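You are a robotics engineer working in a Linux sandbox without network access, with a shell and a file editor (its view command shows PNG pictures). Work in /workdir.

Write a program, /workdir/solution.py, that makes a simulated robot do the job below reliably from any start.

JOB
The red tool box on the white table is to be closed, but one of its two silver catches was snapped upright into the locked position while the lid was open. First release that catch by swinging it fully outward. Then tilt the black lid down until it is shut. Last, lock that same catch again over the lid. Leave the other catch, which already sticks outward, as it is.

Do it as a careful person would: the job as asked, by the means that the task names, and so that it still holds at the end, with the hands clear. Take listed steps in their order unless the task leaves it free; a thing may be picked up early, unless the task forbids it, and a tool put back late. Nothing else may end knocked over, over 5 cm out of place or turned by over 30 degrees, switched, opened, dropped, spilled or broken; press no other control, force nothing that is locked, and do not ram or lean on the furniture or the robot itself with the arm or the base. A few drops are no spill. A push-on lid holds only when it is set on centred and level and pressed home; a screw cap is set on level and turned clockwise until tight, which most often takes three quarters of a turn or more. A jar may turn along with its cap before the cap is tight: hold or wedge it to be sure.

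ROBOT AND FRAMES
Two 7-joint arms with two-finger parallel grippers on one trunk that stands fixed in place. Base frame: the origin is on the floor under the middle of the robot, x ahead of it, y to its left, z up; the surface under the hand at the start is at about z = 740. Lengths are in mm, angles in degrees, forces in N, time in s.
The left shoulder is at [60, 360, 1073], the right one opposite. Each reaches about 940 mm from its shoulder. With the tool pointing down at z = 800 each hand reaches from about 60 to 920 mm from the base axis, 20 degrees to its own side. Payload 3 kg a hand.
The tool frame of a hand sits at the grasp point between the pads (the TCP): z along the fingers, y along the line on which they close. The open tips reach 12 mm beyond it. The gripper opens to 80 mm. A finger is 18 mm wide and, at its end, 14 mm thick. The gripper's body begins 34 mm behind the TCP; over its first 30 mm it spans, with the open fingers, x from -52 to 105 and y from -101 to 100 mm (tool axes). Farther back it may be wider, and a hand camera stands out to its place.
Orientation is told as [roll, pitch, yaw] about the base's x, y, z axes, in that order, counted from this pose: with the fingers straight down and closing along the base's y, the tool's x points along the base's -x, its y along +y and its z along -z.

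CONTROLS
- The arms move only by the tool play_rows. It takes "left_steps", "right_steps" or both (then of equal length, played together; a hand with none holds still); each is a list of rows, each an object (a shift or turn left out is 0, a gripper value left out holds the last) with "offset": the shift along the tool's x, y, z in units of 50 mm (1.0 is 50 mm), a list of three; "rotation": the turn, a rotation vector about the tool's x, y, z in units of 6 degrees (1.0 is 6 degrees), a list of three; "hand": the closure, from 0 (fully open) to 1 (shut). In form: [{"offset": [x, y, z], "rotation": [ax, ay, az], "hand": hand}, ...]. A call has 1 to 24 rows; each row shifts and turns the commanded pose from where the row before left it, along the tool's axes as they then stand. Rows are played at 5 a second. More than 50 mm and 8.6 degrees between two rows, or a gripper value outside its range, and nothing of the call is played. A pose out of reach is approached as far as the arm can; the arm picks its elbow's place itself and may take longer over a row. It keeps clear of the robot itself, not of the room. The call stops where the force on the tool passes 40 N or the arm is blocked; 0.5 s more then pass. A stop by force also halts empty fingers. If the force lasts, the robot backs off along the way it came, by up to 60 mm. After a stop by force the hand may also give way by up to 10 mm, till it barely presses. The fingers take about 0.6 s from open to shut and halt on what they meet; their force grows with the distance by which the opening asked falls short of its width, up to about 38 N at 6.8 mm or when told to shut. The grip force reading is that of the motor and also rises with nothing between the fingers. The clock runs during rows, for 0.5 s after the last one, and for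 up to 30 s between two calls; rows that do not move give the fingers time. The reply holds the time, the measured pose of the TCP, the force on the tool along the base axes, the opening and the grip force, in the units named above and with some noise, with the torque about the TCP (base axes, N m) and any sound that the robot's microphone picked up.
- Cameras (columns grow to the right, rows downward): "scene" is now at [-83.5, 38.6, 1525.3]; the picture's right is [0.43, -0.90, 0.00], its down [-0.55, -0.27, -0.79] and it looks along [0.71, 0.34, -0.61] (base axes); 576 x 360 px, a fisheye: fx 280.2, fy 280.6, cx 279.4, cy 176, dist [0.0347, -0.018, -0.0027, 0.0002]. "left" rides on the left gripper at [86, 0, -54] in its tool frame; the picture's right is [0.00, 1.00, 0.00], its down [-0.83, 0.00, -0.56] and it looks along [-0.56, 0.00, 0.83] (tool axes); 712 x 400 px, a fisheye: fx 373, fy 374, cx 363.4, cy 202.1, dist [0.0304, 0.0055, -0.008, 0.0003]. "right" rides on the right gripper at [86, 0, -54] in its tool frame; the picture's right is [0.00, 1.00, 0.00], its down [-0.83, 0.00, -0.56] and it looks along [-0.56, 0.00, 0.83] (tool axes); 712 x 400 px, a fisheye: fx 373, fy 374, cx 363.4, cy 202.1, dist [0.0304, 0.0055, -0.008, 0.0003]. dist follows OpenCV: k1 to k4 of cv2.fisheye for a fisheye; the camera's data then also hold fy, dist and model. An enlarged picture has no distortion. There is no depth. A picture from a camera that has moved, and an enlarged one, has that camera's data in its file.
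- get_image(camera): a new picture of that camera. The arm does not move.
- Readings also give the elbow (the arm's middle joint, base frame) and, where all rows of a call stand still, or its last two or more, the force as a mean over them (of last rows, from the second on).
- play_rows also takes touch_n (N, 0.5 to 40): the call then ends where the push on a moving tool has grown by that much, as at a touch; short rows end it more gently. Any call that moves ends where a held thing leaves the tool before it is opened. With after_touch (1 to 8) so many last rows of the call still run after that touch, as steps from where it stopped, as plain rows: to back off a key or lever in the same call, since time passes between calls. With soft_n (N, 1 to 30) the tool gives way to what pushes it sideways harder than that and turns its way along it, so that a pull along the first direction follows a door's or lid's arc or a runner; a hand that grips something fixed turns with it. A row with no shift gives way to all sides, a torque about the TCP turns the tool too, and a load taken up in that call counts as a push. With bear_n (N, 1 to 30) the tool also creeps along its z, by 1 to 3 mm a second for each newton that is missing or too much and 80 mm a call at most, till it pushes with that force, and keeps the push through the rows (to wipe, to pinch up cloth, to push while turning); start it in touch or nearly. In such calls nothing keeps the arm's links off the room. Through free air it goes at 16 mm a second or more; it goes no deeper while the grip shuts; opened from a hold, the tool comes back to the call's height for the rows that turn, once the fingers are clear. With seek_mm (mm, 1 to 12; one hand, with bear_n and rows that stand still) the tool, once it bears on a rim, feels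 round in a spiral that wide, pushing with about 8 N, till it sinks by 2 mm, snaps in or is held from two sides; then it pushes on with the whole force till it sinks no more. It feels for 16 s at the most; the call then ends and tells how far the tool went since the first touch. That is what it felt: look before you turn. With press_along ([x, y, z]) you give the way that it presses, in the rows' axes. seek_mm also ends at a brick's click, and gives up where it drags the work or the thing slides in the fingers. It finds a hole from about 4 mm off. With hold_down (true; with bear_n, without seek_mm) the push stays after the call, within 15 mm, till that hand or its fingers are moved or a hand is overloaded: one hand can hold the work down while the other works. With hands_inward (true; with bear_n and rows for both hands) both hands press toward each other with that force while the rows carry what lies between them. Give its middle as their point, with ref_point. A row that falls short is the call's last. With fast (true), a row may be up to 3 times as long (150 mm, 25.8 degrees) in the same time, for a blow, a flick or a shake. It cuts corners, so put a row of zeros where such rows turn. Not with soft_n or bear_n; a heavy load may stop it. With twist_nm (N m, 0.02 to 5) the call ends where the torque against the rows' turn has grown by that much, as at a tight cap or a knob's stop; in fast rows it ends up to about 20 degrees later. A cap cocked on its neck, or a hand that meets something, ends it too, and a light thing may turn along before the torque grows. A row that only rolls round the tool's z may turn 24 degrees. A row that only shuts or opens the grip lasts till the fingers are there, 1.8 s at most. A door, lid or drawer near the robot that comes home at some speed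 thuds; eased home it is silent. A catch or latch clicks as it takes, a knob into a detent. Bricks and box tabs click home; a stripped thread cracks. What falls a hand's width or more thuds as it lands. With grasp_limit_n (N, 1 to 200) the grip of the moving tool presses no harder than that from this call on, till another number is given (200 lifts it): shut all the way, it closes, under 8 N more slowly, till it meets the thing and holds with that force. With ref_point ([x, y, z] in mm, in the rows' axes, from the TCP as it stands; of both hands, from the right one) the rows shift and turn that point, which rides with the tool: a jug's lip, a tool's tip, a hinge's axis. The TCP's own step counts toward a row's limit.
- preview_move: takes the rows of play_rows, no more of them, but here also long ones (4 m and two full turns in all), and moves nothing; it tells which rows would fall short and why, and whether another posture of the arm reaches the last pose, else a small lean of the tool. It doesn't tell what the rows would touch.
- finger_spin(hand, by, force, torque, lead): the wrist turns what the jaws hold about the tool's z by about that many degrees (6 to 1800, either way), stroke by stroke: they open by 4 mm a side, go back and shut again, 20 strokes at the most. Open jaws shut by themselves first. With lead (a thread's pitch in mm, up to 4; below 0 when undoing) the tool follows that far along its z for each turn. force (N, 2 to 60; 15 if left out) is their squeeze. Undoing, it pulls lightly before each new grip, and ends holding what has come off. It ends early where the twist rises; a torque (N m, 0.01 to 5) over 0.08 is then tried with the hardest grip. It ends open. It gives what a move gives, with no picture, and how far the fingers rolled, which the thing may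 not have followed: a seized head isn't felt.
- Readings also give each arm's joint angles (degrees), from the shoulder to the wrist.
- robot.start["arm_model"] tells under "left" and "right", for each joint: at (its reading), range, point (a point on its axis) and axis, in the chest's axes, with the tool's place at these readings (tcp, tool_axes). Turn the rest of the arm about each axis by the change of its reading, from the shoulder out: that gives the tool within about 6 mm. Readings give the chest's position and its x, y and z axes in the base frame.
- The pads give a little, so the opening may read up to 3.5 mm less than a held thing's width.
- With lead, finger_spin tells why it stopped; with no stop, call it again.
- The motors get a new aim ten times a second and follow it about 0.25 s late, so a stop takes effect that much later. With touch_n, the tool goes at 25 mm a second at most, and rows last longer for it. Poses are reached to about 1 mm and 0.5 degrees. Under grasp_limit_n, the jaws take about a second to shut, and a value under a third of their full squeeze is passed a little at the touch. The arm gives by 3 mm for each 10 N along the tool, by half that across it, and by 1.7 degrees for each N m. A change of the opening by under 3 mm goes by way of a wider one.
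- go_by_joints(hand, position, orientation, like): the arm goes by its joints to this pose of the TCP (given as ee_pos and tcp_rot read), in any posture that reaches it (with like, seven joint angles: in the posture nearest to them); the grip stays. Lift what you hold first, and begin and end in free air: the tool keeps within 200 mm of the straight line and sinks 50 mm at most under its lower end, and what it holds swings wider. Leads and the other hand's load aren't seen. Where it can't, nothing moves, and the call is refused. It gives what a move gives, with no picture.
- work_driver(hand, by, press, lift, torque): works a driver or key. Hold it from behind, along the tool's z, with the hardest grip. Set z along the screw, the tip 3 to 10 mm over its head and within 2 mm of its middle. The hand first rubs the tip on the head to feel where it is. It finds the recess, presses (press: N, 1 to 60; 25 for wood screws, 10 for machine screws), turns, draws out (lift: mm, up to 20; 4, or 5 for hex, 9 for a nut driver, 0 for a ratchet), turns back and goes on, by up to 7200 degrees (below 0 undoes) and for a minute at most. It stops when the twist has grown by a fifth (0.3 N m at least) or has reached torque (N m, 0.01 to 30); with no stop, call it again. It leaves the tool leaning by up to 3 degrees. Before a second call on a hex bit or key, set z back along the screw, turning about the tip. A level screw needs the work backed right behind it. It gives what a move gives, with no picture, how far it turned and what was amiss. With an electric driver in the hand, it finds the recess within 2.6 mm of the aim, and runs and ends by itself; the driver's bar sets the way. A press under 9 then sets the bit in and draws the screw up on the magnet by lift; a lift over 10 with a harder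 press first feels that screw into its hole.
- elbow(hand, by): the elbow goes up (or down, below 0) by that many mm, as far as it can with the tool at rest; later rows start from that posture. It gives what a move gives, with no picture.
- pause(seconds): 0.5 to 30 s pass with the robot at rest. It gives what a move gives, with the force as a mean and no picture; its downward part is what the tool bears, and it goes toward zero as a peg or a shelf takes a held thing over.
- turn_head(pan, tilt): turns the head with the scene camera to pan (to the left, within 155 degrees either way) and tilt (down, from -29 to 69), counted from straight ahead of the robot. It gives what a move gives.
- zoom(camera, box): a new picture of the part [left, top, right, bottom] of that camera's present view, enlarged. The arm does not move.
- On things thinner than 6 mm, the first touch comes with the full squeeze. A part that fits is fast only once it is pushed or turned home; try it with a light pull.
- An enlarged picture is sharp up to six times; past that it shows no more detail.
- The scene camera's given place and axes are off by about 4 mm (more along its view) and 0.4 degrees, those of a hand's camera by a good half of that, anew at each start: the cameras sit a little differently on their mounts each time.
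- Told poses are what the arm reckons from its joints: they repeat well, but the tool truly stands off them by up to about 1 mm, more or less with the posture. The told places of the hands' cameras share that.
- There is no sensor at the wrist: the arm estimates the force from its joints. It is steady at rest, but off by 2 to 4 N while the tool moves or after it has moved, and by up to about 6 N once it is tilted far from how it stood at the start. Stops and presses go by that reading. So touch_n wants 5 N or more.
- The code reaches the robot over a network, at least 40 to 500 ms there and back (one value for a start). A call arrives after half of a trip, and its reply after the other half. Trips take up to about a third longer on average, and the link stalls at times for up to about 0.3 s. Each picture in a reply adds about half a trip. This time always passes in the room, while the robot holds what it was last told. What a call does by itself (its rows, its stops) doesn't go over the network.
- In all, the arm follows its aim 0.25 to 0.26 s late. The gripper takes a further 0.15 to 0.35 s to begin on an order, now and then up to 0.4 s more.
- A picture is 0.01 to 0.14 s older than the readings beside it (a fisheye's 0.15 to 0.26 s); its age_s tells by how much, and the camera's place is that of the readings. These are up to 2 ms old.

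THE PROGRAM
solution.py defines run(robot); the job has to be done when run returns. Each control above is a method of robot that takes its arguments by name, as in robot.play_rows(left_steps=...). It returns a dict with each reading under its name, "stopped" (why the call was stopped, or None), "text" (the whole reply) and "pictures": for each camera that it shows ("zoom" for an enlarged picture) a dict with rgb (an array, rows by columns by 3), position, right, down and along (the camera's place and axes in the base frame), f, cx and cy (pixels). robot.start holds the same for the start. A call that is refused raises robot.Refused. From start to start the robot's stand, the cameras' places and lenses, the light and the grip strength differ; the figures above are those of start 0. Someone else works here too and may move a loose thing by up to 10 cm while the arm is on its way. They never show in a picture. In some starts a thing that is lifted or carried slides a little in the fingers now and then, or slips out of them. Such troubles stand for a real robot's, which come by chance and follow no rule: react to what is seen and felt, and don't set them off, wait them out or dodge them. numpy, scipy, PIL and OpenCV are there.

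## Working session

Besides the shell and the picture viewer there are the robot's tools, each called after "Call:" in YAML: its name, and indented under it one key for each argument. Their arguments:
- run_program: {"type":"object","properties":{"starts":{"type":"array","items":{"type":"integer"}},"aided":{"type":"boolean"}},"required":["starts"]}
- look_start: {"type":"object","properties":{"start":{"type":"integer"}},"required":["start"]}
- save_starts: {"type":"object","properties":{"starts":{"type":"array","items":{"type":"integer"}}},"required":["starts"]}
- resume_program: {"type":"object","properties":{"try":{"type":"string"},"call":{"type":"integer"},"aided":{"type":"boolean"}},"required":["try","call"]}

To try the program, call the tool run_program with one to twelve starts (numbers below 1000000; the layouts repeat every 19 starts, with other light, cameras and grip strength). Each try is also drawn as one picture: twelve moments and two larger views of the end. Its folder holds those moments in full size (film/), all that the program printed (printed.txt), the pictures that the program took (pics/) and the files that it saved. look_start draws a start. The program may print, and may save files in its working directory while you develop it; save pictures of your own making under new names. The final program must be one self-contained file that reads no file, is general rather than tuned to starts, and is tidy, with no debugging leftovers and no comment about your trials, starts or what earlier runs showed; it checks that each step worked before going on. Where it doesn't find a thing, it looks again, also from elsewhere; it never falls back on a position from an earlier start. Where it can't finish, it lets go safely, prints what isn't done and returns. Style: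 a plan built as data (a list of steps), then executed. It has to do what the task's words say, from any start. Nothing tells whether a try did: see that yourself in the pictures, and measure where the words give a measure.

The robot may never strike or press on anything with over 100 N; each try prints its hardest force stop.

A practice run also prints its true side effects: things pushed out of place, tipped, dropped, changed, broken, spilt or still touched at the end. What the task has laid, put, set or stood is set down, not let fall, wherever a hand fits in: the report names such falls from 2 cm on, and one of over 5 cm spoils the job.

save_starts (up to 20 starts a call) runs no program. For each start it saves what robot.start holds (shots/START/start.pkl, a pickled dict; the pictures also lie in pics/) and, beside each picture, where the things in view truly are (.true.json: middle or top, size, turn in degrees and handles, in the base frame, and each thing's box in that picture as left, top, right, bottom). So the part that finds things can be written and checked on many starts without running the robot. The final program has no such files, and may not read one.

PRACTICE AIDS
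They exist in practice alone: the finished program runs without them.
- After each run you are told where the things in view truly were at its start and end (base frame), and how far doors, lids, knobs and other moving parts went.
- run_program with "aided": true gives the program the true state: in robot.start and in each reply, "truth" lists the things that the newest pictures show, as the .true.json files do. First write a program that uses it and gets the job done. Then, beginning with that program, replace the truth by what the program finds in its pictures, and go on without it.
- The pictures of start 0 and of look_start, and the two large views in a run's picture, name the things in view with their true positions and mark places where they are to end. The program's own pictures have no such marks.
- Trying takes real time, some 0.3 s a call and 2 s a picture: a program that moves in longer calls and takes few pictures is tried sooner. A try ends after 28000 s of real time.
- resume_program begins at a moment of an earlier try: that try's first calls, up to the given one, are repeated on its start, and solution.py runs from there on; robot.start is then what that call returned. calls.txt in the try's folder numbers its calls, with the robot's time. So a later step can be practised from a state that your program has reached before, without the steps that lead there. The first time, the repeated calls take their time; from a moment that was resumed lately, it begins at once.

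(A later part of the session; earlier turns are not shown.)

```bash
cd /workdir && wc -l dev/main.py && cat dev/main.py
```

```text
727 dev/main.py
"""Close the tool box: release the upright catch, ease the lid down, lock that catch again.

The box is found by fitting a model of its red outline to the pictures. The hand on the
side of the catches works the catch with shut fingertips; its camera, calibrated on the box
itself, does the measuring. The other hand takes the lid down by its carrying handle.
Lengths are in mm, angles in degrees.
"""
from copy import copy
from dataclasses import dataclass, replace
from typing import Callable, Optional

import cv2
import numpy as np
from scipy.ndimage import map_coordinates
from scipy.optimize import least_squares
from scipy.spatial.transform import Rotation

# The box, in its own frame: the origin lies under its middle, x runs along it away from
# the robot, y points to the hinge and z up.
HALF_LENGTH, HALF_WIDTH, HEIGHT, SEAM = 199.0, 103.5, 122.6, 125.0
CORNER_RADIUS, FOOT_RADIUS = 15.0, 10.0
HINGE_Y, HINGE_Z, LID_DEPTH, LID_OPEN = 107.5, 124.0, 211.0, 105.0
LID_BALANCE = 66.0                       # below this angle the lid falls by itself
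BAR_OUT, BAR_UP, BAR_HALF_LENGTH, BAR_RADIUS = 106.2, 89.0, 55.0, 7.0
CATCH_X, CATCH_Y, CATCH_Z, CATCH_OPEN = 112.0, -106.5, 93.0, 80.0
PLATE_LENGTH, PLATE_HALF_WIDTH, PLATE_INNER, PLATE_OUTER = 60.0, 18.0, 9.5, 12.5
HOOK_AT = 47.5                           # from the catch's pivot to the end of its hook

# The robot.
TABLE_Z = 740.0
TIP, FINGER_HALF_WIDTH, PAD_BACK, FULL_OPENING = 12.0, 9.0, 6.5, 80.0
WRIST_BACK, EASY_REACH = 207.0, 755.0    # TCP to wrist; shoulder to wrist, elbow still bent
FINGERS_DOWN = np.diag([-1.0, 1.0, -1.0])
ROWS_PER_CALL, ROW_SHIFT, ROW_TURN = 24, 50.0, 6.0
MOUNT_PLAY = np.repeat([6.0, 0.8], 3)    # how far a camera may sit off: shift and turn
UP = np.array([0.0, 0.0, 1.0])
LOOSE, CAGED = 36.0, 6.0                 # openings: to pass the bar, and to keep it in
GOOD_SHARE = 0.55                        # of the outline in view, so much has to fit
ATTEMPTS = 4


class Setback(Exception):
    """An attempt went wrong; the step may be tried again."""


def sin(angle):
    return np.sin(np.radians(angle))


def cos(angle):
    return np.cos(np.radians(angle))


def unit(vectors):
    return vectors / (np.linalg.norm(vectors, axis=-1, keepdims=True) + 1e-12)


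def tool_axes(z, x):
    """The tool's axes with the fingers along z and the camera towards x."""
    y = unit(np.cross(z, x))
    return np.column_stack([np.cross(y, z), y, z])


# ---------------------------------------------------------------- the model of the box

@dataclass(frozen=True)
class Box:
    origin: np.ndarray
    yaw: float
    side: int = 1                        # 1 with the hinge to the robot's left, else -1

    def vector(self, x, y, z):
        x, y, z = np.broadcast_arrays(x, self.side * np.asarray(y), z)
        c, s = cos(self.yaw), sin(self.yaw)
        return np.stack([c * x - s * y, s * x + c * y, z], axis=-1)

    def point(self, x, y, z):
        return self.origin + self.vector(x, y, z)

    def local(self, points):
        return (points - self.origin) @ self.vector(*np.eye(3)).T

    def moved(self, change):
        """The box shifted by change[:3] and turned by change[3]."""
        return replace(self, origin=self.origin + change[:3], yaw=self.yaw + change[3])

    def on_lid(self, angle, x, out, up):
        """A point of the lid, `out` from the hinge and `up` from the lid's rim."""
        return self.point(x, HINGE_Y - out * cos(angle) + up * sin(angle),
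                          HINGE_Z + out * sin(angle) + up * cos(angle))

    def on_catch(self, end, angle, x, along, out):
        """A point of the catch at that end, `along` its plate and `out` from its pivot."""
        return self.point(end * CATCH_X + x, CATCH_Y - along * sin(angle) - out * cos(angle),
                          CATCH_Z + along * cos(angle) - out * sin(angle))

    def distance(self, other):
        """How far along the table the ends of the box lie from those of the other."""
        ends = np.array([-HALF_LENGTH, HALF_LENGTH])
        return np.linalg.norm((self.point(ends, 0, 0) - other.point(ends, 0, 0))[:, :2], axis=1).max()


def ground_plan():
    """Points round the box's rounded ground plan, and their outward normals."""
    a, b = HALF_LENGTH - CORNER_RADIUS, HALF_WIDTH - CORNER_RADIUS
    corners = np.array([[a, b], [-a, b], [-a, -b], [a, -b], [a, b]])
    centres, angles = [], []
    for k in range(4):
        wall = np.linspace(corners[k], corners[k + 1], 16 if k % 2 else 32)[1:-1]
        centres += [corners[k]] * 10 + list(wall)
        angles += list(90 * k + np.linspace(0, 90, 10)) + [90 * k + 90] * len(wall)
    normals = np.column_stack([cos(angles), sin(angles)])
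    return np.array(centres) + CORNER_RADIUS * normals, normals


PLAN_POINTS, PLAN_NORMALS = ground_plan()


def red_outline(box, eye, shut):
    """The border of the red as seen from eye: points, tangents and ways out of the red."""
    foot, normal = box.point(*PLAN_POINTS.T, 0.0), box.vector(*PLAN_NORMALS.T, 0.0)
    tangent = np.cross(UP, normal)
    ahead = ((eye - foot) * normal).sum(axis=1)
    facing = ahead > 0
    slope = np.arctan2(eye[2] - box.origin[2] - FOOT_RADIUS, ahead + FOOT_RADIUS)[:, None]
    fillet = foot + FOOT_RADIUS * ((np.sin(slope) - 1) * normal + (1 - np.cos(slope)) * UP)
    rim, height, inward = (facing, SEAM, 1) if shut else (~facing, HEIGHT, -1)
    parts = [(fillet[facing], tangent[facing], normal[facing] - UP),
             (foot[rim] + height * UP, tangent[rim], UP - inward * normal[rim])]
    heights = np.linspace(0.15, 0.85, 10)[:, None] * HEIGHT
    for k in np.flatnonzero(facing & ~(np.roll(facing, 1) & np.roll(facing, -1))):
        parts.append((foot[k] + heights * UP, np.tile(UP, (10, 1)), np.tile(normal[k], (10, 1))))
    return [np.vstack(column) for column in zip(*parts)]


# ---------------------------------------------------------------- seeing

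class Picture:
    """A fisheye picture with its camera's model and the colour layers that are used."""

    def __init__(self, data):
        self.eye = np.array(data["position"], float)
        self.axes = np.array([data["right"], data["down"], data["along"]], float)
        self.focal = np.array([data["f"], data.get("fy", data["f"])])
        self.centre = np.array([data["cx"], data["cy"]])
        self.lens = np.append(np.array(data["dist"], float)[::-1], 1.0)
        rgb = cv2.GaussianBlur(np.asarray(data["rgb"], np.float32), (0, 0), 0.6)
        self.brightness = rgb.max(axis=2)
        self.pale = rgb[..., 1:].mean(axis=2)
        self.red = rgb[..., 0] - self.pale
        self.redness = self.red / (rgb[..., 0] + 15)
        self.red_mask = cv2.GaussianBlur((self.redness > 0.4).astype(np.float32), (0, 0), 1.5)

    def remounted(self, mount):
        """The picture with its camera shifted by mount[:3] and turned by mount[3:], in its own axes."""
        picture = copy(self)
        picture.eye = self.eye + mount[:3] @ self.axes
        picture.axes = Rotation.from_rotvec(mount[3:], degrees=True).as_matrix() @ self.axes
        return picture

    def project(self, points):
        local = (points - self.eye) @ self.axes.T
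        off_axis = np.hypot(local[..., 0], local[..., 1]) + 1e-9
        angle = np.arctan2(off_axis, local[..., 2])
        radius = angle * np.polyval(self.lens, np.minimum(angle, 1.4) ** 2)
        return self.centre + self.focal * local[..., :2] * (radius / off_axis)[..., None]

    def ray(self, pixel):
        offset = (pixel - self.centre) / self.focal
        radius = angle = np.linalg.norm(offset)
        for _ in range(6):
            angle = radius / np.polyval(self.lens, angle ** 2)
        return np.append(np.sin(angle) * unit(offset), np.cos(angle)) @ self.axes

    @staticmethod
    def read(layer, pixels):
        """The layer's values at these pixels; NaN outside the picture."""
        return map_coordinates(layer, [pixels[..., 1], pixels[..., 0]], order=1, cval=np.nan)

    def at(self, layer, points):
        return self.read(layer, self.project(points))


@dataclass(frozen=True)
class Sight:
    """The box as one picture shows it."""
    share: float                         # of the outline in view, how much fits
    box: Optional[Box]
    shut: bool
    picture: Picture


def red_places(picture):
    """Places on the table where large red patches of the picture would stand."""
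    _, _, stats, centres = cv2.connectedComponentsWithStats((picture.red_mask > 0.5).astype(np.uint8))
    for area, centre in zip(stats[1:, cv2.CC_STAT_AREA], centres[1:]):
        ray = picture.ray(centre)
        if ray[2] < -0.1:
            length = (TABLE_Z + HEIGHT / 2 - picture.eye[2]) / ray[2]
            place = picture.eye + length * ray - HEIGHT / 2 * UP
            if area * (length / picture.focal[0]) ** 2 > 10000 and np.hypot(*place[:2]) < 1300:
                yield place


def search_box(picture, guesses, shut):
    """The pose, on a grid round the guesses, whose outline best parts red from not red."""
    steps = np.arange(-140.0, 141.0, 14.0)
    shifts = np.array([[x, y, 0.0] for x in steps for y in steps])
    scores = []
    for guess in guesses:
        points, _, outs = (part[::4, None] for part in red_outline(guess, picture.eye, shut))
        inside, outside = (picture.at(picture.red_mask, points + k * outs + shifts) for k in (-10, 10))
        scores.append(np.nan_to_num(inside * (1 - outside)).sum(axis=0) / max(len(points), 1))
    guess, shift = np.unravel_index(np.argmax(scores), np.shape(scores))
    return guesses[guess].moved(np.append(shifts[shift], 0.0))


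class Edges:
    """The edges of the red that a picture shows within span mm of the box's outline."""

    def __init__(self, picture, box, shut, span):
        points, tangents, outs = red_outline(box, picture.eye, shut)
        pixels = picture.project(points)
        normals = unit(picture.project(points + tangents) - pixels)[:, ::-1] * [-1, 1]
        normals *= np.sign(((picture.project(points + outs) - pixels) * normals).sum(axis=1))[:, None]
        distance = np.linalg.norm(box.point(0, 0, HEIGHT / 2) - picture.eye)
        reach = max(3, round(span * picture.focal[0] / distance))
        offsets = np.arange(-reach - 3, reach + 3.25, 0.5)
        lines = pixels[:, None] + offsets[:, None] * normals[:, None]
        red, redness = picture.read(picture.red, lines), picture.read(picture.redness, lines)
        drop = np.nan_to_num(red[:, 4:-8] - red[:, 8:-4])
        plausible = (redness[:, :-12] > 0.15) & (redness[:, 12:] < 0.6 * redness[:, :-12]) & (drop > 4)
        rows, peak = np.arange(len(points)), (drop * plausible).argmax(axis=1).clip(1, drop.shape[1] - 2)
        before, top, after = (drop[rows, peak + k] for k in (-1, 0, 1))
        fraction = np.clip(0.5 * (before - after) / np.minimum(before - 2 * top + after, -1e-6), -1, 1)
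        found = plausible[rows, peak]
        self.points, self.normals = box.local(points[found]), normals[found]
        self.pixels = (pixels + (offsets[peak + 6] + 0.5 * fraction)[:, None] * normals)[found]
        self.in_view = np.isfinite(red).all(axis=1).sum()

    def misfit(self, picture, box):
        return ((picture.project(box.point(*self.points.T)) - self.pixels) * self.normals).sum(axis=1)


def robust_fit(misfit, unknowns):
    return least_squares(misfit, np.zeros(unknowns), loss="soft_l1", f_scale=0.5)


def fit_box(picture, box, shut):
    """Refine a pose on the edges of the red. Gives it and the share of the outline that fits."""
    for span in (24, 14, 8, 4):
        edges = Edges(picture, box, shut, span)
        if len(edges.points) < 30:
            return box, 0.0
        fit = robust_fit(lambda change: edges.misfit(picture, box.moved(change)), 4)
        box = box.moved(fit.x)
    return box, (np.abs(fit.fun) < 1.5).sum() / max(edges.in_view, 1)


def locate(picture, guesses, states):
    """The best sight of the box near one of the guesses; states tells if its lid may be down."""
    sights = [Sight(0.0, None, False, picture)]
    for shut in states if guesses else ():
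        box, share = fit_box(picture, search_box(picture, guesses, shut), shut)
        if abs(box.origin[2] - TABLE_Z) < 30:
            sights.append(Sight(share, box, shut, picture))
    return max(sights, key=lambda sight: sight.share)


def fit_mount(sights):
    """How a hand's camera sits off its told place, from sights of the resting box.

    Gives the camera's shift and turn, and the misfit left in the worst sight, in pixels.
    """
    edges = [Edges(sight.picture, sight.box, sight.shut, 4) for sight in sights]

    def misfits(change):
        box, mount = sights[-1].box.moved(change[:4]), change[4:]
        return [found.misfit(sight.picture.remounted(mount), box) for found, sight in zip(edges, sights)]

    fit = robust_fit(lambda change: np.concatenate(misfits(change) + [change[4:] / MOUNT_PLAY]), 10)
    return fit.x[4:], max(np.median(np.abs(misfit)) for misfit in misfits(fit.x))


def hinge_side(pictures, box):
    """The side of the box on which the dark open lid stands."""
    x, out = np.meshgrid(np.linspace(-0.8, 0.8, 9) * HALF_LENGTH, np.linspace(0.2, 0.9, 6) * LID_DEPTH)

    def brightness(side):
        points = replace(box, side=side).on_lid(LID_OPEN, x, out, 25.0)
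        shares = [picture.at(picture.brightness, points) / picture.brightness.mean() for picture in pictures]
        return np.nan_to_num(shares, nan=1.0).mean()

    return min((1, -1), key=brightness)


def lid_angle(picture, box):
    """The lid's angle, from where the red bar of its handle shows; None if that isn't seen."""
    angles = np.arange(-6.0, LID_OPEN + 8, 0.25)
    bar = box.on_lid(angles[:, None], np.linspace(-1, 1, 12) * BAR_HALF_LENGTH, BAR_OUT, BAR_UP)
    across = BAR_RADIUS * unit(np.cross(bar - picture.eye, box.vector(1.0, 0, 0)))

    def red(offsets):
        return np.mean([picture.at(picture.red_mask, bar + k * across) for k in offsets], axis=0)

    flanks = np.maximum(red([-1.9, -1.5, -1.1]), red([1.1, 1.5, 1.9]))
    scores = np.nan_to_num(red([-0.9, -0.45, 0, 0.45, 0.9]) - flanks).mean(axis=1)
    return angles[scores.argmax()] if scores.max() > 0.35 else None


def catch_angle(picture, box, end):
    """A catch's angle, from where its pale plate shows before the box; None if it isn't seen."""
    angles = np.arange(-8.0, CATCH_OPEN + 10, 0.5)
    middle = (PLATE_INNER + PLATE_OUTER) / 2

    def pale(x, along):
        points = box.on_catch(end, angles[:, None], x, np.asarray(along), middle)
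        return np.log(picture.at(picture.pale, points) + 10)

    def stands_out(along):
        sides = [pale(k * (PLATE_HALF_WIDTH - 5), along) - pale(k * (PLATE_HALF_WIDTH + 5), along)
                 for k in (-1, 1)]
        return np.clip(np.nan_to_num(sides) / 0.4, 0, 1).mean(axis=(0, 2))

    across = np.linspace(-0.6, 0.6, 5) * PLATE_HALF_WIDTH
    step = np.nan_to_num(pale(across, PLATE_LENGTH - 1) - pale(across, PLATE_LENGTH + 4))
< truncated lines 329-405 >
...          if not self.play(move):
                raise Setback(f"stopped on the way {move.name}: {self.now['stopped']}")
            if np.linalg.norm(self.pose(move.hand)[0] - move.poses[-1][0]) > 8:
                raise Setback(f"the {move.hand} hand fell short on the way {move.name}")

    def grip(self, hand, opening):
        rows = [{"hand": 1 - opening / FULL_OPENING}] * 5
        self.now = self.robot.play_rows(**{hand + "_steps": rows})


# ---------------------------------------------------------------- the job

class Job:
    """What is known about the box, and the actions and checks that the plan is made of."""

    def __init__(self, robot):
        self.rig = Rig(robot)
        self.box = None
        self.sight = None                # the newest sight of the whole box
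        self.end = None                  # the end of the box whose catch is worked: -1 or 1
        self.engaged = set()             # hands that are close to the box

    @property
    def catch_hand(self):
        return "right" if self.box.side > 0 else "left"

    @property
    def lid_hand(self):
        return "left" if self.box.side > 0 else "right"

    # Poses

    def from_front(self, tilt):
        """Fingers tilted from straight down towards the hinge, the camera above them."""
        return tool_axes(self.box.vector(0, sin(tilt), -cos(tilt)), self.box.vector(0, cos(tilt), sin(tilt)))

    def across(self, tilt, lean):
        """Jaws across the box, tilted towards the hinge, the wrist leaning to the robot."""
        z = self.box.vector(sin(lean), cos(lean) * sin(tilt), -cos(lean) * cos(tilt))
        return tool_axes(z, self.box.vector(-1.0, 0, 0))

    def least_lean(self, hand, poses_at, most):
        """The least lean with which the arm reaches the poses with ease."""
        for lean in range(0, most, 5):
            wrists = np.array([place - WRIST_BACK * axes[:, 2] for place, axes in poses_at(lean)])
            if np.linalg.norm(wrists - self.rig.shoulder(hand), axis=1).max() < EASY_REACH:
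                return lean
        return most

    def round_bar(self, angle, lean, back=0.0):
        """The pose with the handle's bar just behind the pads, or `back` short of that.

        While the lid leans on the fingertips, its bar lies a little nearer to the hinge;
        when it hangs on the pads, they give a little.
        """
        share = angle / LID_OPEN
        axes = self.across(5 * share - angle, lean)
        behind = PAD_BACK + 2 * share - 0.5 + (BAR_RADIUS + FINGER_HALF_WIDTH * sin(lean)) / cos(lean)
        bar = self.box.on_lid(angle, -35.0, BAR_OUT - 1 - 4 * share, BAR_UP)
        return bar + (behind - back) * axes[:, 2], axes

    def front_view(self, end=None):
        """The pose that shows both catches and the lid's seam, from nearer to one end."""
        return self.box.point(50.0 * (end or self.end or -1), -HALF_WIDTH - 205, 217.0), self.from_front(84)

    # Looking

    def look_round(self, attempt):
        """Pictures of the whole table, each attempt from elsewhere."""
        if attempt:
            for hand in ("left", "right"):
                place = self.rig.shoulder(hand) * [1, 0.7, 1] + [480 - 60 * attempt, 0, 220]
                self.rig.follow(Move("up for a wider view", hand, [(place, FINGERS_DOWN)]))
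        self.rig.now = self.rig.robot.turn_head(pan=(0, 0, 35, -35)[attempt], tilt=42)
        return [self.rig.picture(camera) for camera in ("scene", "left", "right")]

    def find_box(self):
        """Find the box anywhere on the table."""
        for attempt in range(4):
            pictures = self.look_round(attempt)
            states = (False,) if self.box is None else (False, True)
            sights = [locate(picture, [Box(place, yaw) for place in red_places(picture)
                                       for yaw in np.arange(-60.0, 61.0, 6.0)], states) for picture in pictures]
            sight = max(sights, key=lambda sight: sight.share)
            if sight.share > GOOD_SHARE:
                side = hinge_side(pictures, sight.box) if self.box is None else self.box.side
                self.box = replace(sight.box, side=side)
                return
        raise Setback("the tool box is not to be seen")

    def look(self, states):
        """Seek the box near its last place with the catch hand's camera."""
        guesses = [self.box.moved([0, 0, 0, turn]) for turn in np.arange(-30.0, 31.0, 6.0)]
        return locate(self.rig.picture(self.catch_hand), guesses, states)

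    def look_from(self, view):
        """Take the catch hand's camera to a view of the box, and follow the box if it has moved."""
        hand = self.catch_hand
        for _ in range(ATTEMPTS):
            if np.linalg.norm(view()[0] - self.rig.pose(hand)[0]) > 15:
                self.rig.follow(Move("to look at the box", hand, [view()], opening=0))
            sight = self.look((False, True))
            if sight.share < GOOD_SHARE:
                self.find_box()
                continue
            moved = self.box.distance(sight.box)
            self.box, self.sight = sight.box, sight
            if moved < 30:
                return sight
        raise Setback("no steady view of the box")

    def confirm_place(self):
        """A last look with the catch hand's camera, just before a hand goes in."""
        sight = self.look((self.sight.shut,))
        if sight.share < GOOD_SHARE or self.box.distance(sight.box) > 7:
            raise Setback("the box is no longer where it was seen")

    def calibrate(self):
        """Learn how the catch hand's camera sits on its mount, from views that look three ways."""
        views = [lambda: (self.box.point(-230.0, -195.0, 400.0), self.across(0, 0)),
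                 lambda: (self.box.point(-50.0, -130.0, 380.0), self.from_front(40)),
                 self.front_view]
        mount, misfit = fit_mount([self.look_from(view) for view in views])
        if misfit > 0.7 or np.abs(mount / MOUNT_PLAY).max() > 2.5:
            raise Setback("the views of the box do not agree")
        self.rig.mounts[self.catch_hand] = mount

    def choose_catch(self):
        """Tell the upright catch from the one that sticks out."""
        for nearer in (-1, 1):
            picture = self.look_from(lambda: self.front_view(nearer)).picture
            angles = {end: catch_angle(picture, self.box, end) for end in (-1, 1)}
            upright = [end for end, angle in angles.items() if angle is not None and angle < 30]
            if len(upright) == 1:
                self.end = upright[0]
                return
        raise Setback("no single upright catch is to be seen")

    # Checks

    def box_is_found(self):
        return self.box is not None

    def camera_is_calibrated(self):
        return self.catch_hand in self.rig.mounts

    def catch_is_chosen(self):
        return self.end is not None

    def catch_is_out(self):
        angle = catch_angle(self.look_from(self.front_view).picture, self.box, self.end)
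        return angle is not None and angle > CATCH_OPEN - 5

    def lid_is_shut(self):
        sight = self.look_from(self.front_view)
        angle = lid_angle(sight.picture, self.box)
        return sight.shut and angle is not None and angle < 2.5

    def catch_is_locked(self):
        if not self.lid_is_shut():
            return False
        angle = catch_angle(self.sight.picture, self.box, self.end)
        return angle is not None and angle < 5

    def bar_is_caged(self):
        """Whether the jaws are closer than the bar is thick and its red shows behind the pads."""
        picture = self.rig.picture(self.lid_hand)
        place, axes = self.rig.pose(self.lid_hand)
        behind = np.array([[20.0, y, -PAD_BACK - BAR_RADIUS] for y in range(-12, 13, 2)])
        red = np.nan_to_num(picture.at(picture.red_mask, place + behind @ axes.T)).mean()
        return self.rig.opening(self.lid_hand) < 1.5 * BAR_RADIUS and red > 0.25

    def hands_are_clear(self):
        return not self.engaged

    # Actions

    def release_catch(self):
        """Draw the catch outward with the fingertips, then press it down to its stop."""
        hand, rig = self.catch_hand, self.rig
        if self.sight.shut:
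            raise Setback("the lid lies on the catch")

        def tip(out, up, lean, along=0.0):
            drop = TIP * cos(lean) + (FINGER_HALF_WIDTH - 2) * sin(lean)
            place = self.box.point(self.end * CATCH_X + along, CATCH_Y - out, CATCH_Z + up + drop)
            return place, self.across(0, lean)

        lean = self.least_lean(hand, lambda lean: [tip(-26, 85, lean)], 30)
        self.engaged.add(hand)
        rig.follow(Move("close to the catch", hand, [tip(-26, 100, lean, along=-50)], opening=0))
        self.confirm_place()
        rig.follow(Move("over the catch", hand, [tip(-26, 80, lean)], pace=15),
                   Move("behind the catch", hand, [tip(-26, 41, lean)], pace=5, touch=8),
                   Move("out with the catch", hand, [tip(18, 41, lean), tip(42, 24, lean)], pace=4))
        stop = HOOK_AT * cos(CATCH_OPEN) + 1
        rig.play(Move("down to the catch's stop", hand, [tip(44, stop - 7, lean)], pace=2, touch=6))

    def shut_lid(self):
        """Close the fingers under the handle's bar and take the lid down along its arc.

        The bar lies loose behind the pads: it cannot get out, yet it has play, so the light
        box is neither lifted nor dragged.
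        """
        hand, rig = self.lid_hand, self.rig
        if self.sight.shut:
            raise Setback("the lid is down but not home")
        lean = self.least_lean(hand, lambda lean: [self.round_bar(a, lean) for a in (0, LID_OPEN)], 15)

        def arc(start, stop, step):
            count = int(abs(start - stop) / step) + 2
            return [self.round_bar(angle, lean) for angle in np.linspace(start, stop, count)[1:]]

        ready = self.round_bar(LID_OPEN, lean, back=135)
        over = ready[0] + self.box.vector(-40.0, 0, 230.0), self.across(-35, lean)
        self.engaged.add(hand)
        rig.follow(Move("behind the lid", hand, [over, ready], opening=LOOSE))
        self.confirm_place()
        angle = lid_angle(rig.picture(hand), self.box)
        if angle is None or angle < LID_BALANCE:
            raise Setback("the lid's handle is not to be seen")
        if angle > LID_OPEN - 4:
            angle = LID_OPEN
        rig.follow(Move("up to the handle", hand, [self.round_bar(angle, lean, back=45)], pace=15))
        self.confirm_place()
        rig.follow(Move("past the bar", hand, [self.round_bar(angle, lean, back=5)], pace=4, touch=8),
                   Move("against the lid", hand, arc(angle, angle - 7, 1)))
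        rig.grip(hand, CAGED)
        if not self.bar_is_caged():
            raise Setback("the handle's bar is not behind the pads")
        try:
            rig.follow(Move("down with the lid", hand, arc(angle - 7, 8, 2.5), touch=18),
                       Move("home with the lid", hand, arc(8, 3, 0.5) + arc(3, -1, 0.2), touch=12))
        except Setback:
            place = rig.pose(hand)[0]
            reached = min(np.arange(angle), key=lambda a: np.linalg.norm(self.round_bar(a, lean)[0] - place))
            rig.play(Move("back up with the lid", hand, arc(reached, angle - 4, 2.5)))
            raise
        rig.play(Move("onto the lid", hand, [self.round_bar(0, lean, back=-14)], pace=1, touch=6))

    def lock_catch(self):
        """Get the fingertips under the catch, swing it up and push until it clicks."""
        hand, rig = self.catch_hand, self.rig
        if not self.sight.shut:
            raise Setback("the lid is not down")

        def edge_at(angle, clear=0.0, back=0.0):
            """The pose with the fingertips' upper edge on the catch's outer face."""
            axes = self.from_front(55)
            edge = self.box.on_catch(self.end, angle, 0.0, HOOK_AT, PLATE_OUTER + clear)
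            return edge - FINGER_HALF_WIDTH * axes[:, 0] - (TIP + back) * axes[:, 2], axes

        self.engaged.add(hand)
        view = edge_at(CATCH_OPEN, 14, back=140)[0], self.from_front(75)
        rig.follow(Move("before the catch", hand, [view], opening=0))
        self.confirm_place()
        rig.follow(Move("up to the catch", hand, [edge_at(CATCH_OPEN, 14, back=50)], pace=15),
                   Move("under the catch", hand, [edge_at(CATCH_OPEN, 14)], pace=5, touch=8),
                   Move("up with the catch", hand, [edge_at(a) for a in np.arange(CATCH_OPEN, 9, -5)], pace=5))
        for angle in np.arange(3.0, -10.0, -2.0):
            arrived = rig.play(Move("home with the catch", hand, [edge_at(angle)], pace=1.5))
            if not arrived or "click" in rig.sounds:
                break

    def withdraw(self, hand):
        """Let go, back the hand out along its fingers and raise it clear of the box."""
        rig = self.rig
        if hand == self.lid_hand:
            rig.grip(hand, LOOSE)
        place, axes = rig.pose(hand)
        poses = [(place - 70 * axes[:, 2], axes)]
        if hand == self.lid_hand:
            high = poses[0][0] + self.box.vector(-100.0, 0, 0)
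            high[2] = self.box.origin[2] + HINGE_Z + LID_DEPTH + 90
            poses += [(high, axes), (high + self.box.vector(-80.0, 100.0, 40.0), FINGERS_DOWN)]
        if not rig.play(Move("away from the box", hand, poses, pace=20)):
            raise Setback(f"the {hand} hand is not clear of the box")
        self.engaged.discard(hand)

    def clear_hands(self):
        for hand in sorted(self.engaged):
            self.withdraw(hand)


# ---------------------------------------------------------------- the plan

@dataclass(frozen=True)
class Step:
    name: str
    action: Callable
    check: Callable


PLAN = [
    Step("find the tool box", Job.find_box, Job.box_is_found),
    Step("calibrate the hand's camera on it", Job.calibrate, Job.camera_is_calibrated),
    Step("pick out the upright catch", Job.choose_catch, Job.catch_is_chosen),
    Step("swing that catch fully outward", Job.release_catch, Job.catch_is_out),
    Step("tilt the lid down until it is shut", Job.shut_lid, Job.lid_is_shut),
    Step("lock that catch over the lid", Job.lock_catch, Job.catch_is_locked),
    Step("take the hands clear", Job.clear_hands, Job.hands_are_clear),
]


def carry_out(step, job, refused):
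    """Act and check in turn until the check holds; tells whether it did."""
    for attempts_left in range(ATTEMPTS, -1, -1):
        try:
            job.clear_hands()
            if step.check(job):
                return True
            if attempts_left:
                step.action(job)
        except (Setback, refused) as trouble:
            print(f"{step.name}: {trouble}")
    return False


def run(robot):
    job = Job(robot)
    for index, step in enumerate(PLAN):
        if not carry_out(step, job, robot.Refused):
            print("Not done: " + "; ".join(rest.name for rest in PLAN[index:]))
            return
        print(f"Done: {step.name}")
```

```bash
cd /workdir && cat dev/log.py dev/push.py; ls runs | tail -20; grep -c thud runs/014_*/log.txt
```

```text
# ---- development logging
import pickle as _pk
_LOG=open('log.txt','w') if False else None
def _p(*a):
    with open('log.txt','a') as f: print(*a,file=f)
def _truth(l):
    tr={t['name']:t for t in l.get('truth',[])}
    b=tr.get('tool box')
    return [tr[n].get('now') if n in tr else '-' for n in ('left tool box catch','tool box lid','right tool box catch')], (b['centre'],b['yaw'],b['tilt']) if b else (tr.get('tool box lid',{}).get('pivot'),'pivot')
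_play=Rig.play
def _play2(s,m):
    r=_play(s,m);l=s.now;h=m.hand
    _p(f"{l['time_s']:5.1f} {m.name[:22]:22}",l[h+'_ee_pos'],'F',l[h+'_wrist_force'],'w',l[h+'_grip_width'],'' if r else 'STOP '+l['stopped'][:70],s.sounds,*_truth(l))
    return r
Rig.play=_play2
_grip=Rig.grip
def _grip2(s,h,o,**k):
    _grip(s,h,o,**k);l=s.now
    _p(f"{l['time_s']:5.1f} grip {o}",l[h+'_ee_pos'],'F',l[h+'_wrist_force'],'w',l[h+'_grip_width'],l[h+'_gripper_force'],[x for x in l['text'].splitlines() if x.startswith('heard')] or '',*_truth(l))
Rig.grip=_grip2
_fit=fit_box
def fit_box(p,b,shut):
    r=_fit(p,b,shut);_p('        fit',p.eye.round(),'shut' if shut else 'open',r[0].origin.round(1),round(r[0].yaw,2),round(r[1],2));return r
_ca=catch_angle
def catch_angle(p,b,e):
    r=_ca(p,b,e);_p('        catch',e,r);return r
_la=lid_angle
def lid_angle(p,b):
    r=_la(p,b);_p('        lid',r);return r
_fm=fit_mount
def fit_mount(s):
    r=_fm(s);_p('        mount',r[0].round(2),round(r[1],2));return r
_S={'n':0}
def _pic(s,c):
    s.now=s.robot.pause(seconds=0.5);r=s.robot.get_image(camera=c);_S['n']+=1
    _pk.dump((c,r['pictures'][c],{t['name']:t for t in r.get('truth',[])},{k:v for k,v in s.now.items() if k not in('pictures','truth')}),open(f"v{_S['n']:02d}.pkl",'wb'))
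    _p('        picture',_S['n'],c)
    return Picture(r['pictures'][c]).remounted(s.mounts.get(c,np.zeros(6)))
Rig.picture=_pic

# ---- dev: the robot itself displaces the box first, then stale beliefs are injected
import zlib
_run=run
def run(robot):
    job=Job(robot);job.find_box();rig=job.rig;b=job.box;start=robot.start
    home=rig.pose('right')
    case=int(round(b.origin[0]/50))*100+int(round(b.origin[1]/50))
    # (where along the box, how far, from the near end?)
    x,d,end={1601:(-30,75,True),1500:(-150,70,False),1399:(150,70,False),1499:(60,90,True)}[case]
    if end: P=[b.point(-250.,x,250.),b.point(-250.,x,60.),b.point(-208.+d,x,60.),b.point(-260.+d,x,60.),b.point(-260.+d,x,380.)];ax=job.across(0,25)
    else:
        x=np.sign(x)*175.;P=[b.point(x,-160.,250.),b.point(x,-160.,60.),b.point(x,-113.+d,60.),b.point(x,-165.+d,90.),b.point(x,-220.+d,380.)];ax=job.from_front(50)
    rig.play(Move('dev',"right",[(P[0]+[0,0,130],ax),(P[0],ax)],opening=0));rig.play(Move('dev',"right",[(p,ax) for p in P[1:4]],pace=8));rig.play(Move('dev',"right",[(P[4],ax),home]))
    _p('pushed',case)
    seen=set();rng=np.random.default_rng(case)
    def spoil(name):
        f=getattr(Job,name)
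        def g(s):
            if name not in seen:
                seen.add(name);s.box=s.box.moved([*rng.uniform(-25,25,2),0,rng.uniform(-4,4)]);_p('spoilt',name)
            return f(s)
        return g
    for i,name in((3,'release_catch'),(4,'shut_lid'),(5,'lock_catch')): PLAN[i]=replace(PLAN[i],action=spoil(name))
    _init=Rig.__init__
    def init(s,r): _init(s,r);s.now=r.pause(seconds=0.5)
    Rig.__init__=init
    _run(robot)
009_start2
009_start20
009_start3
010_start101
010_start102
010_start103
010_start104
010_start105
010_start106
010_start107
010_start108
011_start104
011_start107
011_start108
012_start104
013_start104
014_start0
014_start1
014_start2
014_start3
runs/014_start0/log.txt:0
runs/014_start1/log.txt:0
runs/014_start2/log.txt:0
runs/014_start3/log.txt:1
```

```bash
cd /workdir && sed -n 320,412p dev/main.py
```

```text
    def stands_out(along):
        sides = [pale(k * (PLATE_HALF_WIDTH - 5), along) - pale(k * (PLATE_HALF_WIDTH + 5), along)
                 for k in (-1, 1)]
        return np.clip(np.nan_to_num(sides) / 0.4, 0, 1).mean(axis=(0, 2))

    across = np.linspace(-0.6, 0.6, 5) * PLATE_HALF_WIDTH
    step = np.nan_to_num(pale(across, PLATE_LENGTH - 1) - pale(across, PLATE_LENGTH + 4))
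    scores = (stands_out(np.linspace(12, PLATE_LENGTH - 2, 12))
              - stands_out(np.linspace(PLATE_LENGTH + 4, PLATE_LENGTH + 12, 4))
              + np.tanh(step).mean(axis=1))
    return angles[scores.argmax()] if scores.max() > 0.6 else None


# ---------------------------------------------------------------- moving

@dataclass(frozen=True)
class Move:
    """One hand's way through poses (place, tool axes), at `pace` mm a row."""
    name: str
    hand: str
    poses: list
    pace: float = 30.0
    opening: Optional[float] = None
    touch: Optional[float] = None        # the growth in force that ends the move


class Rig:
    """The robot, with its newest readings."""

    def __init__(self, robot):
        self.robot = robot
        self.now = robot.start
        self.sounds = ""
        self.mounts = {}

    def pose(self, hand):
        turn = Rotation.from_euler("xyz", self.now[hand + "_tcp_rot"], degrees=True)
        return np.array(self.now[hand + "_ee_pos"], float), turn.as_matrix() @ FINGERS_DOWN

    def opening(self, hand):
        return self.now[hand + "_grip_width"]

    def shoulder(self, hand):
        start = self.robot.start
        point = start["arm_model"][hand]["point"][0]
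        return np.array(start["chest position"]) + np.array(point) @ np.array(start["chest axes"])

    def picture(self, camera):
        self.now = self.robot.pause(seconds=0.5)
        picture = Picture(self.robot.get_image(camera=camera)["pictures"][camera])
        return picture.remounted(self.mounts.get(camera, np.zeros(6)))

    def rows(self, move):
        place, axes = self.pose(move.hand)
        grip = {} if move.opening is None else {"hand": 1 - move.opening / FULL_OPENING}
        rows = []
        for goal, goal_axes in move.poses:
            turn = Rotation.from_matrix(axes.T @ goal_axes).as_rotvec(degrees=True)
            count = int(max(np.linalg.norm(goal - place) / move.pace, np.linalg.norm(turn) / 7.5)) + 1
            row_turn = Rotation.from_rotvec(turn / count, degrees=True).as_matrix()
            for _ in range(count):
                rows.append({"offset": (axes.T @ (goal - place) / count / ROW_SHIFT).tolist(),
                             "rotation": (turn / count / ROW_TURN).tolist(), **grip})
                axes = axes @ row_turn
            place = goal
        return rows

    def play(self, move):
        """Play a move; tells whether it ran to its end."""
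        rows = self.rows(move)
        options = {} if move.touch is None else {"touch_n": move.touch}
        self.sounds = ""
        for first in range(0, len(rows), ROWS_PER_CALL):
            steps = {move.hand + "_steps": rows[first:first + ROWS_PER_CALL]}
            self.now = self.robot.play_rows(**steps, **options)
            self.sounds += " ".join(line for line in self.now["text"].splitlines() if line.startswith("heard"))
            if self.now["stopped"]:
                return False
        return True

    def follow(self, *moves):
        """Play moves that have to arrive."""
        for move in moves:
            if not self.play(move):
                raise Setback(f"stopped on the way {move.name}: {self.now['stopped']}")
            if np.linalg.norm(self.pose(move.hand)[0] - move.poses[-1][0]) > 8:
                raise Setback(f"the {move.hand} hand fell short on the way {move.name}")

    def grip(self, hand, opening):
        rows = [{"hand": 1 - opening / FULL_OPENING}] * 5
        self.now = self.robot.play_rows(**{hand + "_steps": rows})
```

```bash
cd /workdir && grep -v "fit \|picture" runs/014_start3/log.txt | cut -c1-230; echo; grep -v "fit \|picture" runs/014_start0/log.txt | cut -c1-200
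```

```text
 12.6 dev                    [507.4, 14.2, 986.6] F [-0.2, 1.3, 0.0] w 0.0   [0.0, 105.0, 80.0] ([750.0, -53.0, 801.0], 0.0, 0)
 23.9 dev                    [589.3, 13.1, 795.9] F [0.6, 3.3, -0.5] w 0.0   [0.0, 105.0, '-'] ([866.0, -54.0, 801.0], 0.0, 0)
 28.1 dev                    [571.4, -10.9, 1076.3] F [-0.3, 1.9, -0.1] w 0.0   [0.0, 105.0, '-'] ([866.0, -54.0, 801.0], 0.0, 0)
pushed 1499
 40.2 to look at the box     [626.5, -245.3, 1142.4] F [-1.3, 1.9, -0.5] w 0.0   [0.0, 105.0, '-'] ([866.0, 55.0, 864.0], 'pivot')
 45.8 to look at the box     [807.5, -181.5, 1124.9] F [-1.4, 1.4, -0.8] w 0.0   [0.0, 105.0, 80.0] ([866.0, -54.0, 801.0], 0.0, 0)
 51.1 to look at the box     [814.5, -355.7, 964.9] F [-0.4, 1.6, -2.6] w 0.0   [0.0, 105.0, 80.0] ([866.0, -54.0, 801.0], 0.0, 0)
        mount [ 0.29  3.35  6.87 -0.07 -0.03 -0.39] 0.31
        catch -1 2.0
        catch 1 80.5
        catch -1 2.0
spoilt release_catch
 62.4 close to the catch     [715.9, -133.7, 945.4] F [-0.9, 1.5, -0.3] w 0.0   [0.0, 105.0, 80.0] ([866.0, -54.0, 801.0], 0.0, 0)
 66.1 away from the box      [715.3, -134.0, 1015.0] F [-0.8, 1.3, -0.4] w 0.0   [0.0, 105.0, 80.0] ([866.0, -54.0, 801.0], 0.0, 0)
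 71.0 to look at the box     [819.0, -364.0, 958.5] F [1.1, 1.6, -0.4] w 0.0   [0.0, 105.0, 80.0] ([866.0, 55.0, 864.0], 'pivot')
        catch -1 2.0
 77.3 close to the catch     [703.4, -130.5, 947.2] F [-0.3, 0.6, -1.4] w 0.0   [0.0, 105.0, 80.0] ([866.0, -54.0, 801.0], 0.0, 0)
 81.9 over the catch         [752.1, -133.0, 926.3] F [-0.8, 2.3, -0.2] w 0.0   [0.0, 105.0, 80.0] ([866.0, -54.0, 801.0], 0.0, 0)
 84.3 behind the catch       [751.8, -131.2, 888.4] F [-0.9, 2.0, 0.4] w 0.0   [0.0, 105.0, 80.0] ([866.0, -54.0, 801.0], 0.0, 0)
 89.2 out with the catch     [753.1, -200.5, 871.0] F [-0.2, 2.2, -1.6] w 0.0   [59.3, 105.0, 80.0] ([866.0, -54.0, 801.0], 0.0, 0)
 92.6 down to the catch's st [752.8, -201.2, 854.1] F [0.1, 1.2, 1.2] w 0.0 STOP stopped in row 12 (right hand): the force on the tool changed by as mu  [80.0, 105.0, 80.0] ([866.0, -54.0, 801.0], 0.0, 0)
 94.3 away from the box      [751.5, -201.2, 923.8] F [-0.1, 1.8, -2.5] w 0.0   [80.0, 105.0, 80.0] ([866.0, -54.0, 801.0], 0.0, 0)
 99.1 to look at the box     [814.6, -358.4, 959.9] F [0.8, 1.1, -2.1] w 0.0   [80.0, 105.0, 80.0] ([866.0, 55.0, 864.0], 'pivot')
        catch -1 81.0
        lid None
spoilt shut_lid
107.8 behind the lid         [781.1, 253.7, 920.9] F [-0.6, -0.7, -2.5] w 36.4   [80.0, 105.0, '-'] ([866.0, 55.0, 864.0], 'pivot')
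111.7 grip 36.0 [781.0, 253.6, 921.0] F [-0.8, 0.5, -3.6] w 36.4 0.0  [80.0, 105.0, '-'] ([866.0, 55.0, 864.0], 'pivot')
119.9 away from the box      [578.1, 415.9, 1206.5] F [-0.3, -0.3, -2.0] w 36.4   [80.0, 105.0, 80.0] ([866.0, -54.0, 801.0], 0.0, 0)
121.0 to look at the box     [811.1, -384.8, 958.6] F [0.7, 2.9, -0.9] w 0.0   [80.0, 105.0, 80.0] ([866.0, -54.0, 801.0], 0.0, 0)
125.0 to look at the box     [813.3, -361.2, 958.8] F [0.3, 2.6, -1.3] w 0.0   [80.0, 105.0, 80.0] ([866.0, -54.0, 801.0], 0.0, 0)
        lid None
131.3 behind the lid         [800.1, 280.8, 920.5] F [-0.1, 0.4, -2.6] w 36.4   [80.0, 105.0, '-'] ([866.0, 55.0, 864.0], 'pivot')
        lid 104.25
137.6 up to the handle       [823.1, 193.9, 936.5] F [-0.9, 0.3, -2.5] w 36.4   [80.0, 105.0, '-'] ([866.0, 55.0, 864.0], 'pivot')
142.5 past the bar           [834.8, 155.9, 942.8] F [-1.2, -0.6, -2.9] w 36.4   [80.0, 105.0, '-'] ([866.0, 55.0, 864.0], 'pivot')
144.9 against the lid        [834.3, 142.0, 954.6] F [0.1, 1.8, -3.9] w 36.4   [80.0, 98.9, '-'] ([866.0, 55.0, 864.0], 'pivot')
147.3 grip 6.0 [834.3, 142.8, 955.2] F [-0.1, 3.3, -2.8] w 6.8 0.2  [80.0, 101.8, '-'] ([866.0, 52.0, 864.0], 'pivot')
158.8 down with the lid      [832.8, -31.7, 957.3] F [2.1, 0.0, -5.7] w 6.8   [80.0, 12.3, 80.0] ([866.0, -57.0, 801.0], 0.0, 0)
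162.6 home with the lid      [830.3, -34.1, 954.6] F [1.6, 0.0, -5.6] w 6.8   [80.0, 10.6, 80.0] ([865.0, -57.0, 801.0], 0.0, 0)
167.2 back up with the lid   [831.2, 28.2, 985.1] F [0.8, -1.8, -3.7] w 6.8   [80.0, 42.6, 80.0] ([865.0, -57.0, 801.0], 0.0, 0)
169.5 grip 36.0 [831.3, 28.7, 987.4] F [0.5, -3.1, -0.5] w 36.4 1.2  [80.0, 38.8, 80.0] ([865.0, -57.0, 801.0], 0.0, 0)
175.1 away from the box      [632.8, 174.1, 1203.3] F [0.3, 1.3, 0.1] w 36.0  heard: thud [80.0, -0.0, 80.0] ([865.0, -57.0, 801.0], 0.0, 0)
        lid 0.0
        lid 0.0
        catch -1 80.5
spoilt lock_catch
181.2 before the catch       [745.7, -323.0, 896.1] F [1.7, 1.8, -2.2] w 0.0   [80.0, -0.0, 80.0] ([865.0, -57.0, 801.0], 0.0, 0)
184.9 away from the box      [743.8, -390.7, 914.1] F [0.2, 2.5, -2.4] w 0.0   [80.0, -0.0, 80.0] ([865.0, -57.0, 801.0], 0.0, 0)
186.5 to look at the box     [805.9, -346.9, 958.0] F [-0.9, 1.8, -2.2] w 0.0   [80.0, -0.0, 80.0] ([865.0, -57.0, 801.0], 0.0, 0)
        lid 0.0
        catch -1 79.5
190.1 before the catch       [751.9, -343.4, 895.7] F [0.9, 1.9, -0.5] w 0.0   [80.0, -0.0, 80.0] ([865.0, -57.0, 801.0], 0.0, 0)
194.4 up to the catch        [752.8, -268.3, 843.9] F [0.2, 0.5, -0.8] w 0.0   [80.0, -0.0, 80.0] ([865.0, -57.0, 801.0], 0.0, 0)
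197.3 under the catch        [751.0, -227.5, 814.8] F [0.3, 0.5, -1.2] w 0.0   [80.0, -0.0, 80.0] ([865.0, -57.0, 801.0], 0.0, 0)
201.6 up with the catch      [752.5, -196.9, 878.0] F [-0.5, 0.5, -1.9] w 0.0   [8.8, -0.0, 80.0] ([865.0, -57.0, 801.0], 0.0, 0)
203.2 home with the catch    [752.3, -191.5, 880.2] F [-0.4, 0.3, -2.6] w 0.0  heard: click [0.1, -0.0, 80.0] ([865.0, -57.0, 801.0], 0.0, 0)
204.9 away from the box      [751.6, -248.4, 919.9] F [0.7, 2.6, -2.8] w 0.0   [0.1, -0.0, 80.0] ([865.0, -57.0, 801.0], 0.0, 0)
207.0 to look at the box     [813.4, -363.2, 957.6] F [-0.8, 1.9, -1.8] w 0.0   [0.1, -0.0, 80.0] ([865.0, -57.0, 801.0], 0.0, 0)
        lid 0.0
        catch -1 2.0

 10.7 dev                    [563.6, 13.3, 985.6] F [-1.6, 0.6, 1.7] w 0.0   [0.0, 105.0, 80.0] ([800.0, 47.0, 801.0], 0.0, 0)
 21.4 dev                    [631.2, 12.8, 796.0] F [0.0, 0.5, 1.7] w 0.0   [0.0, 105.0, '-'] ([906.0, 66.0, 801.0], 6.0, 0)
 26.1 dev                    [549.6, -212.3, 1218.5] F [0.9, 0.0, 0.1] w 0.0   [0.0, 105.0, '-'] ([895.0, 175.0, 864.0], 'pivot')
pushed 1601
 37.1 to look at the box     [704.2, -154.0, 1142.6] F [0.2, -0.2, 0.2] w 0.0   [0.0, 105.0, '-'] ([895.0, 175.0, 864.0], 'pivot')
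 41.4 to look at the box     [758.5, -122.7, 1135.2] F [-0.8, -0.6, 0.3] w 0.0   [0.0, 105.0, 80.0] ([906.0, 66.0, 801.0], 6.0, 0)
 43.2 to look at the box     [697.8, -146.7, 1142.7] F [0.8, 0.6, 0.9] w 0.0   [0.0, 105.0, '-'] ([895.0, 175.0, 864.0], 'pivot')
 46.8 to look at the box     [757.9, -116.4, 1135.5] F [0.6, -0.7, 0.2] w 0.0   [0.0, 105.0, 80.0] ([906.0, 66.0, 801.0], 6.0, 0)
 48.7 to look at the box     [695.9, -146.7, 1142.3] F [0.7, -0.2, 0.0] w 0.0   [0.0, 105.0, '-'] ([895.0, 175.0, 864.0], 'pivot')
 52.4 to look at the box     [756.3, -118.6, 1135.2] F [0.9, 0.9, 0.2] w 0.0   [0.0, 105.0, 80.0] ([906.0, 66.0, 801.0], 6.0, 0)
 54.2 to look at the box     [696.0, -145.6, 1142.1] F [0.4, 0.7, -0.3] w 0.0   [0.0, 105.0, '-'] ([895.0, 175.0, 864.0], 'pivot')
 57.9 to look at the box     [757.2, -115.7, 1136.2] F [0.4, 0.0, 2.0] w 0.0   [0.0, 105.0, 80.0] ([906.0, 66.0, 801.0], 6.0, 0)
```

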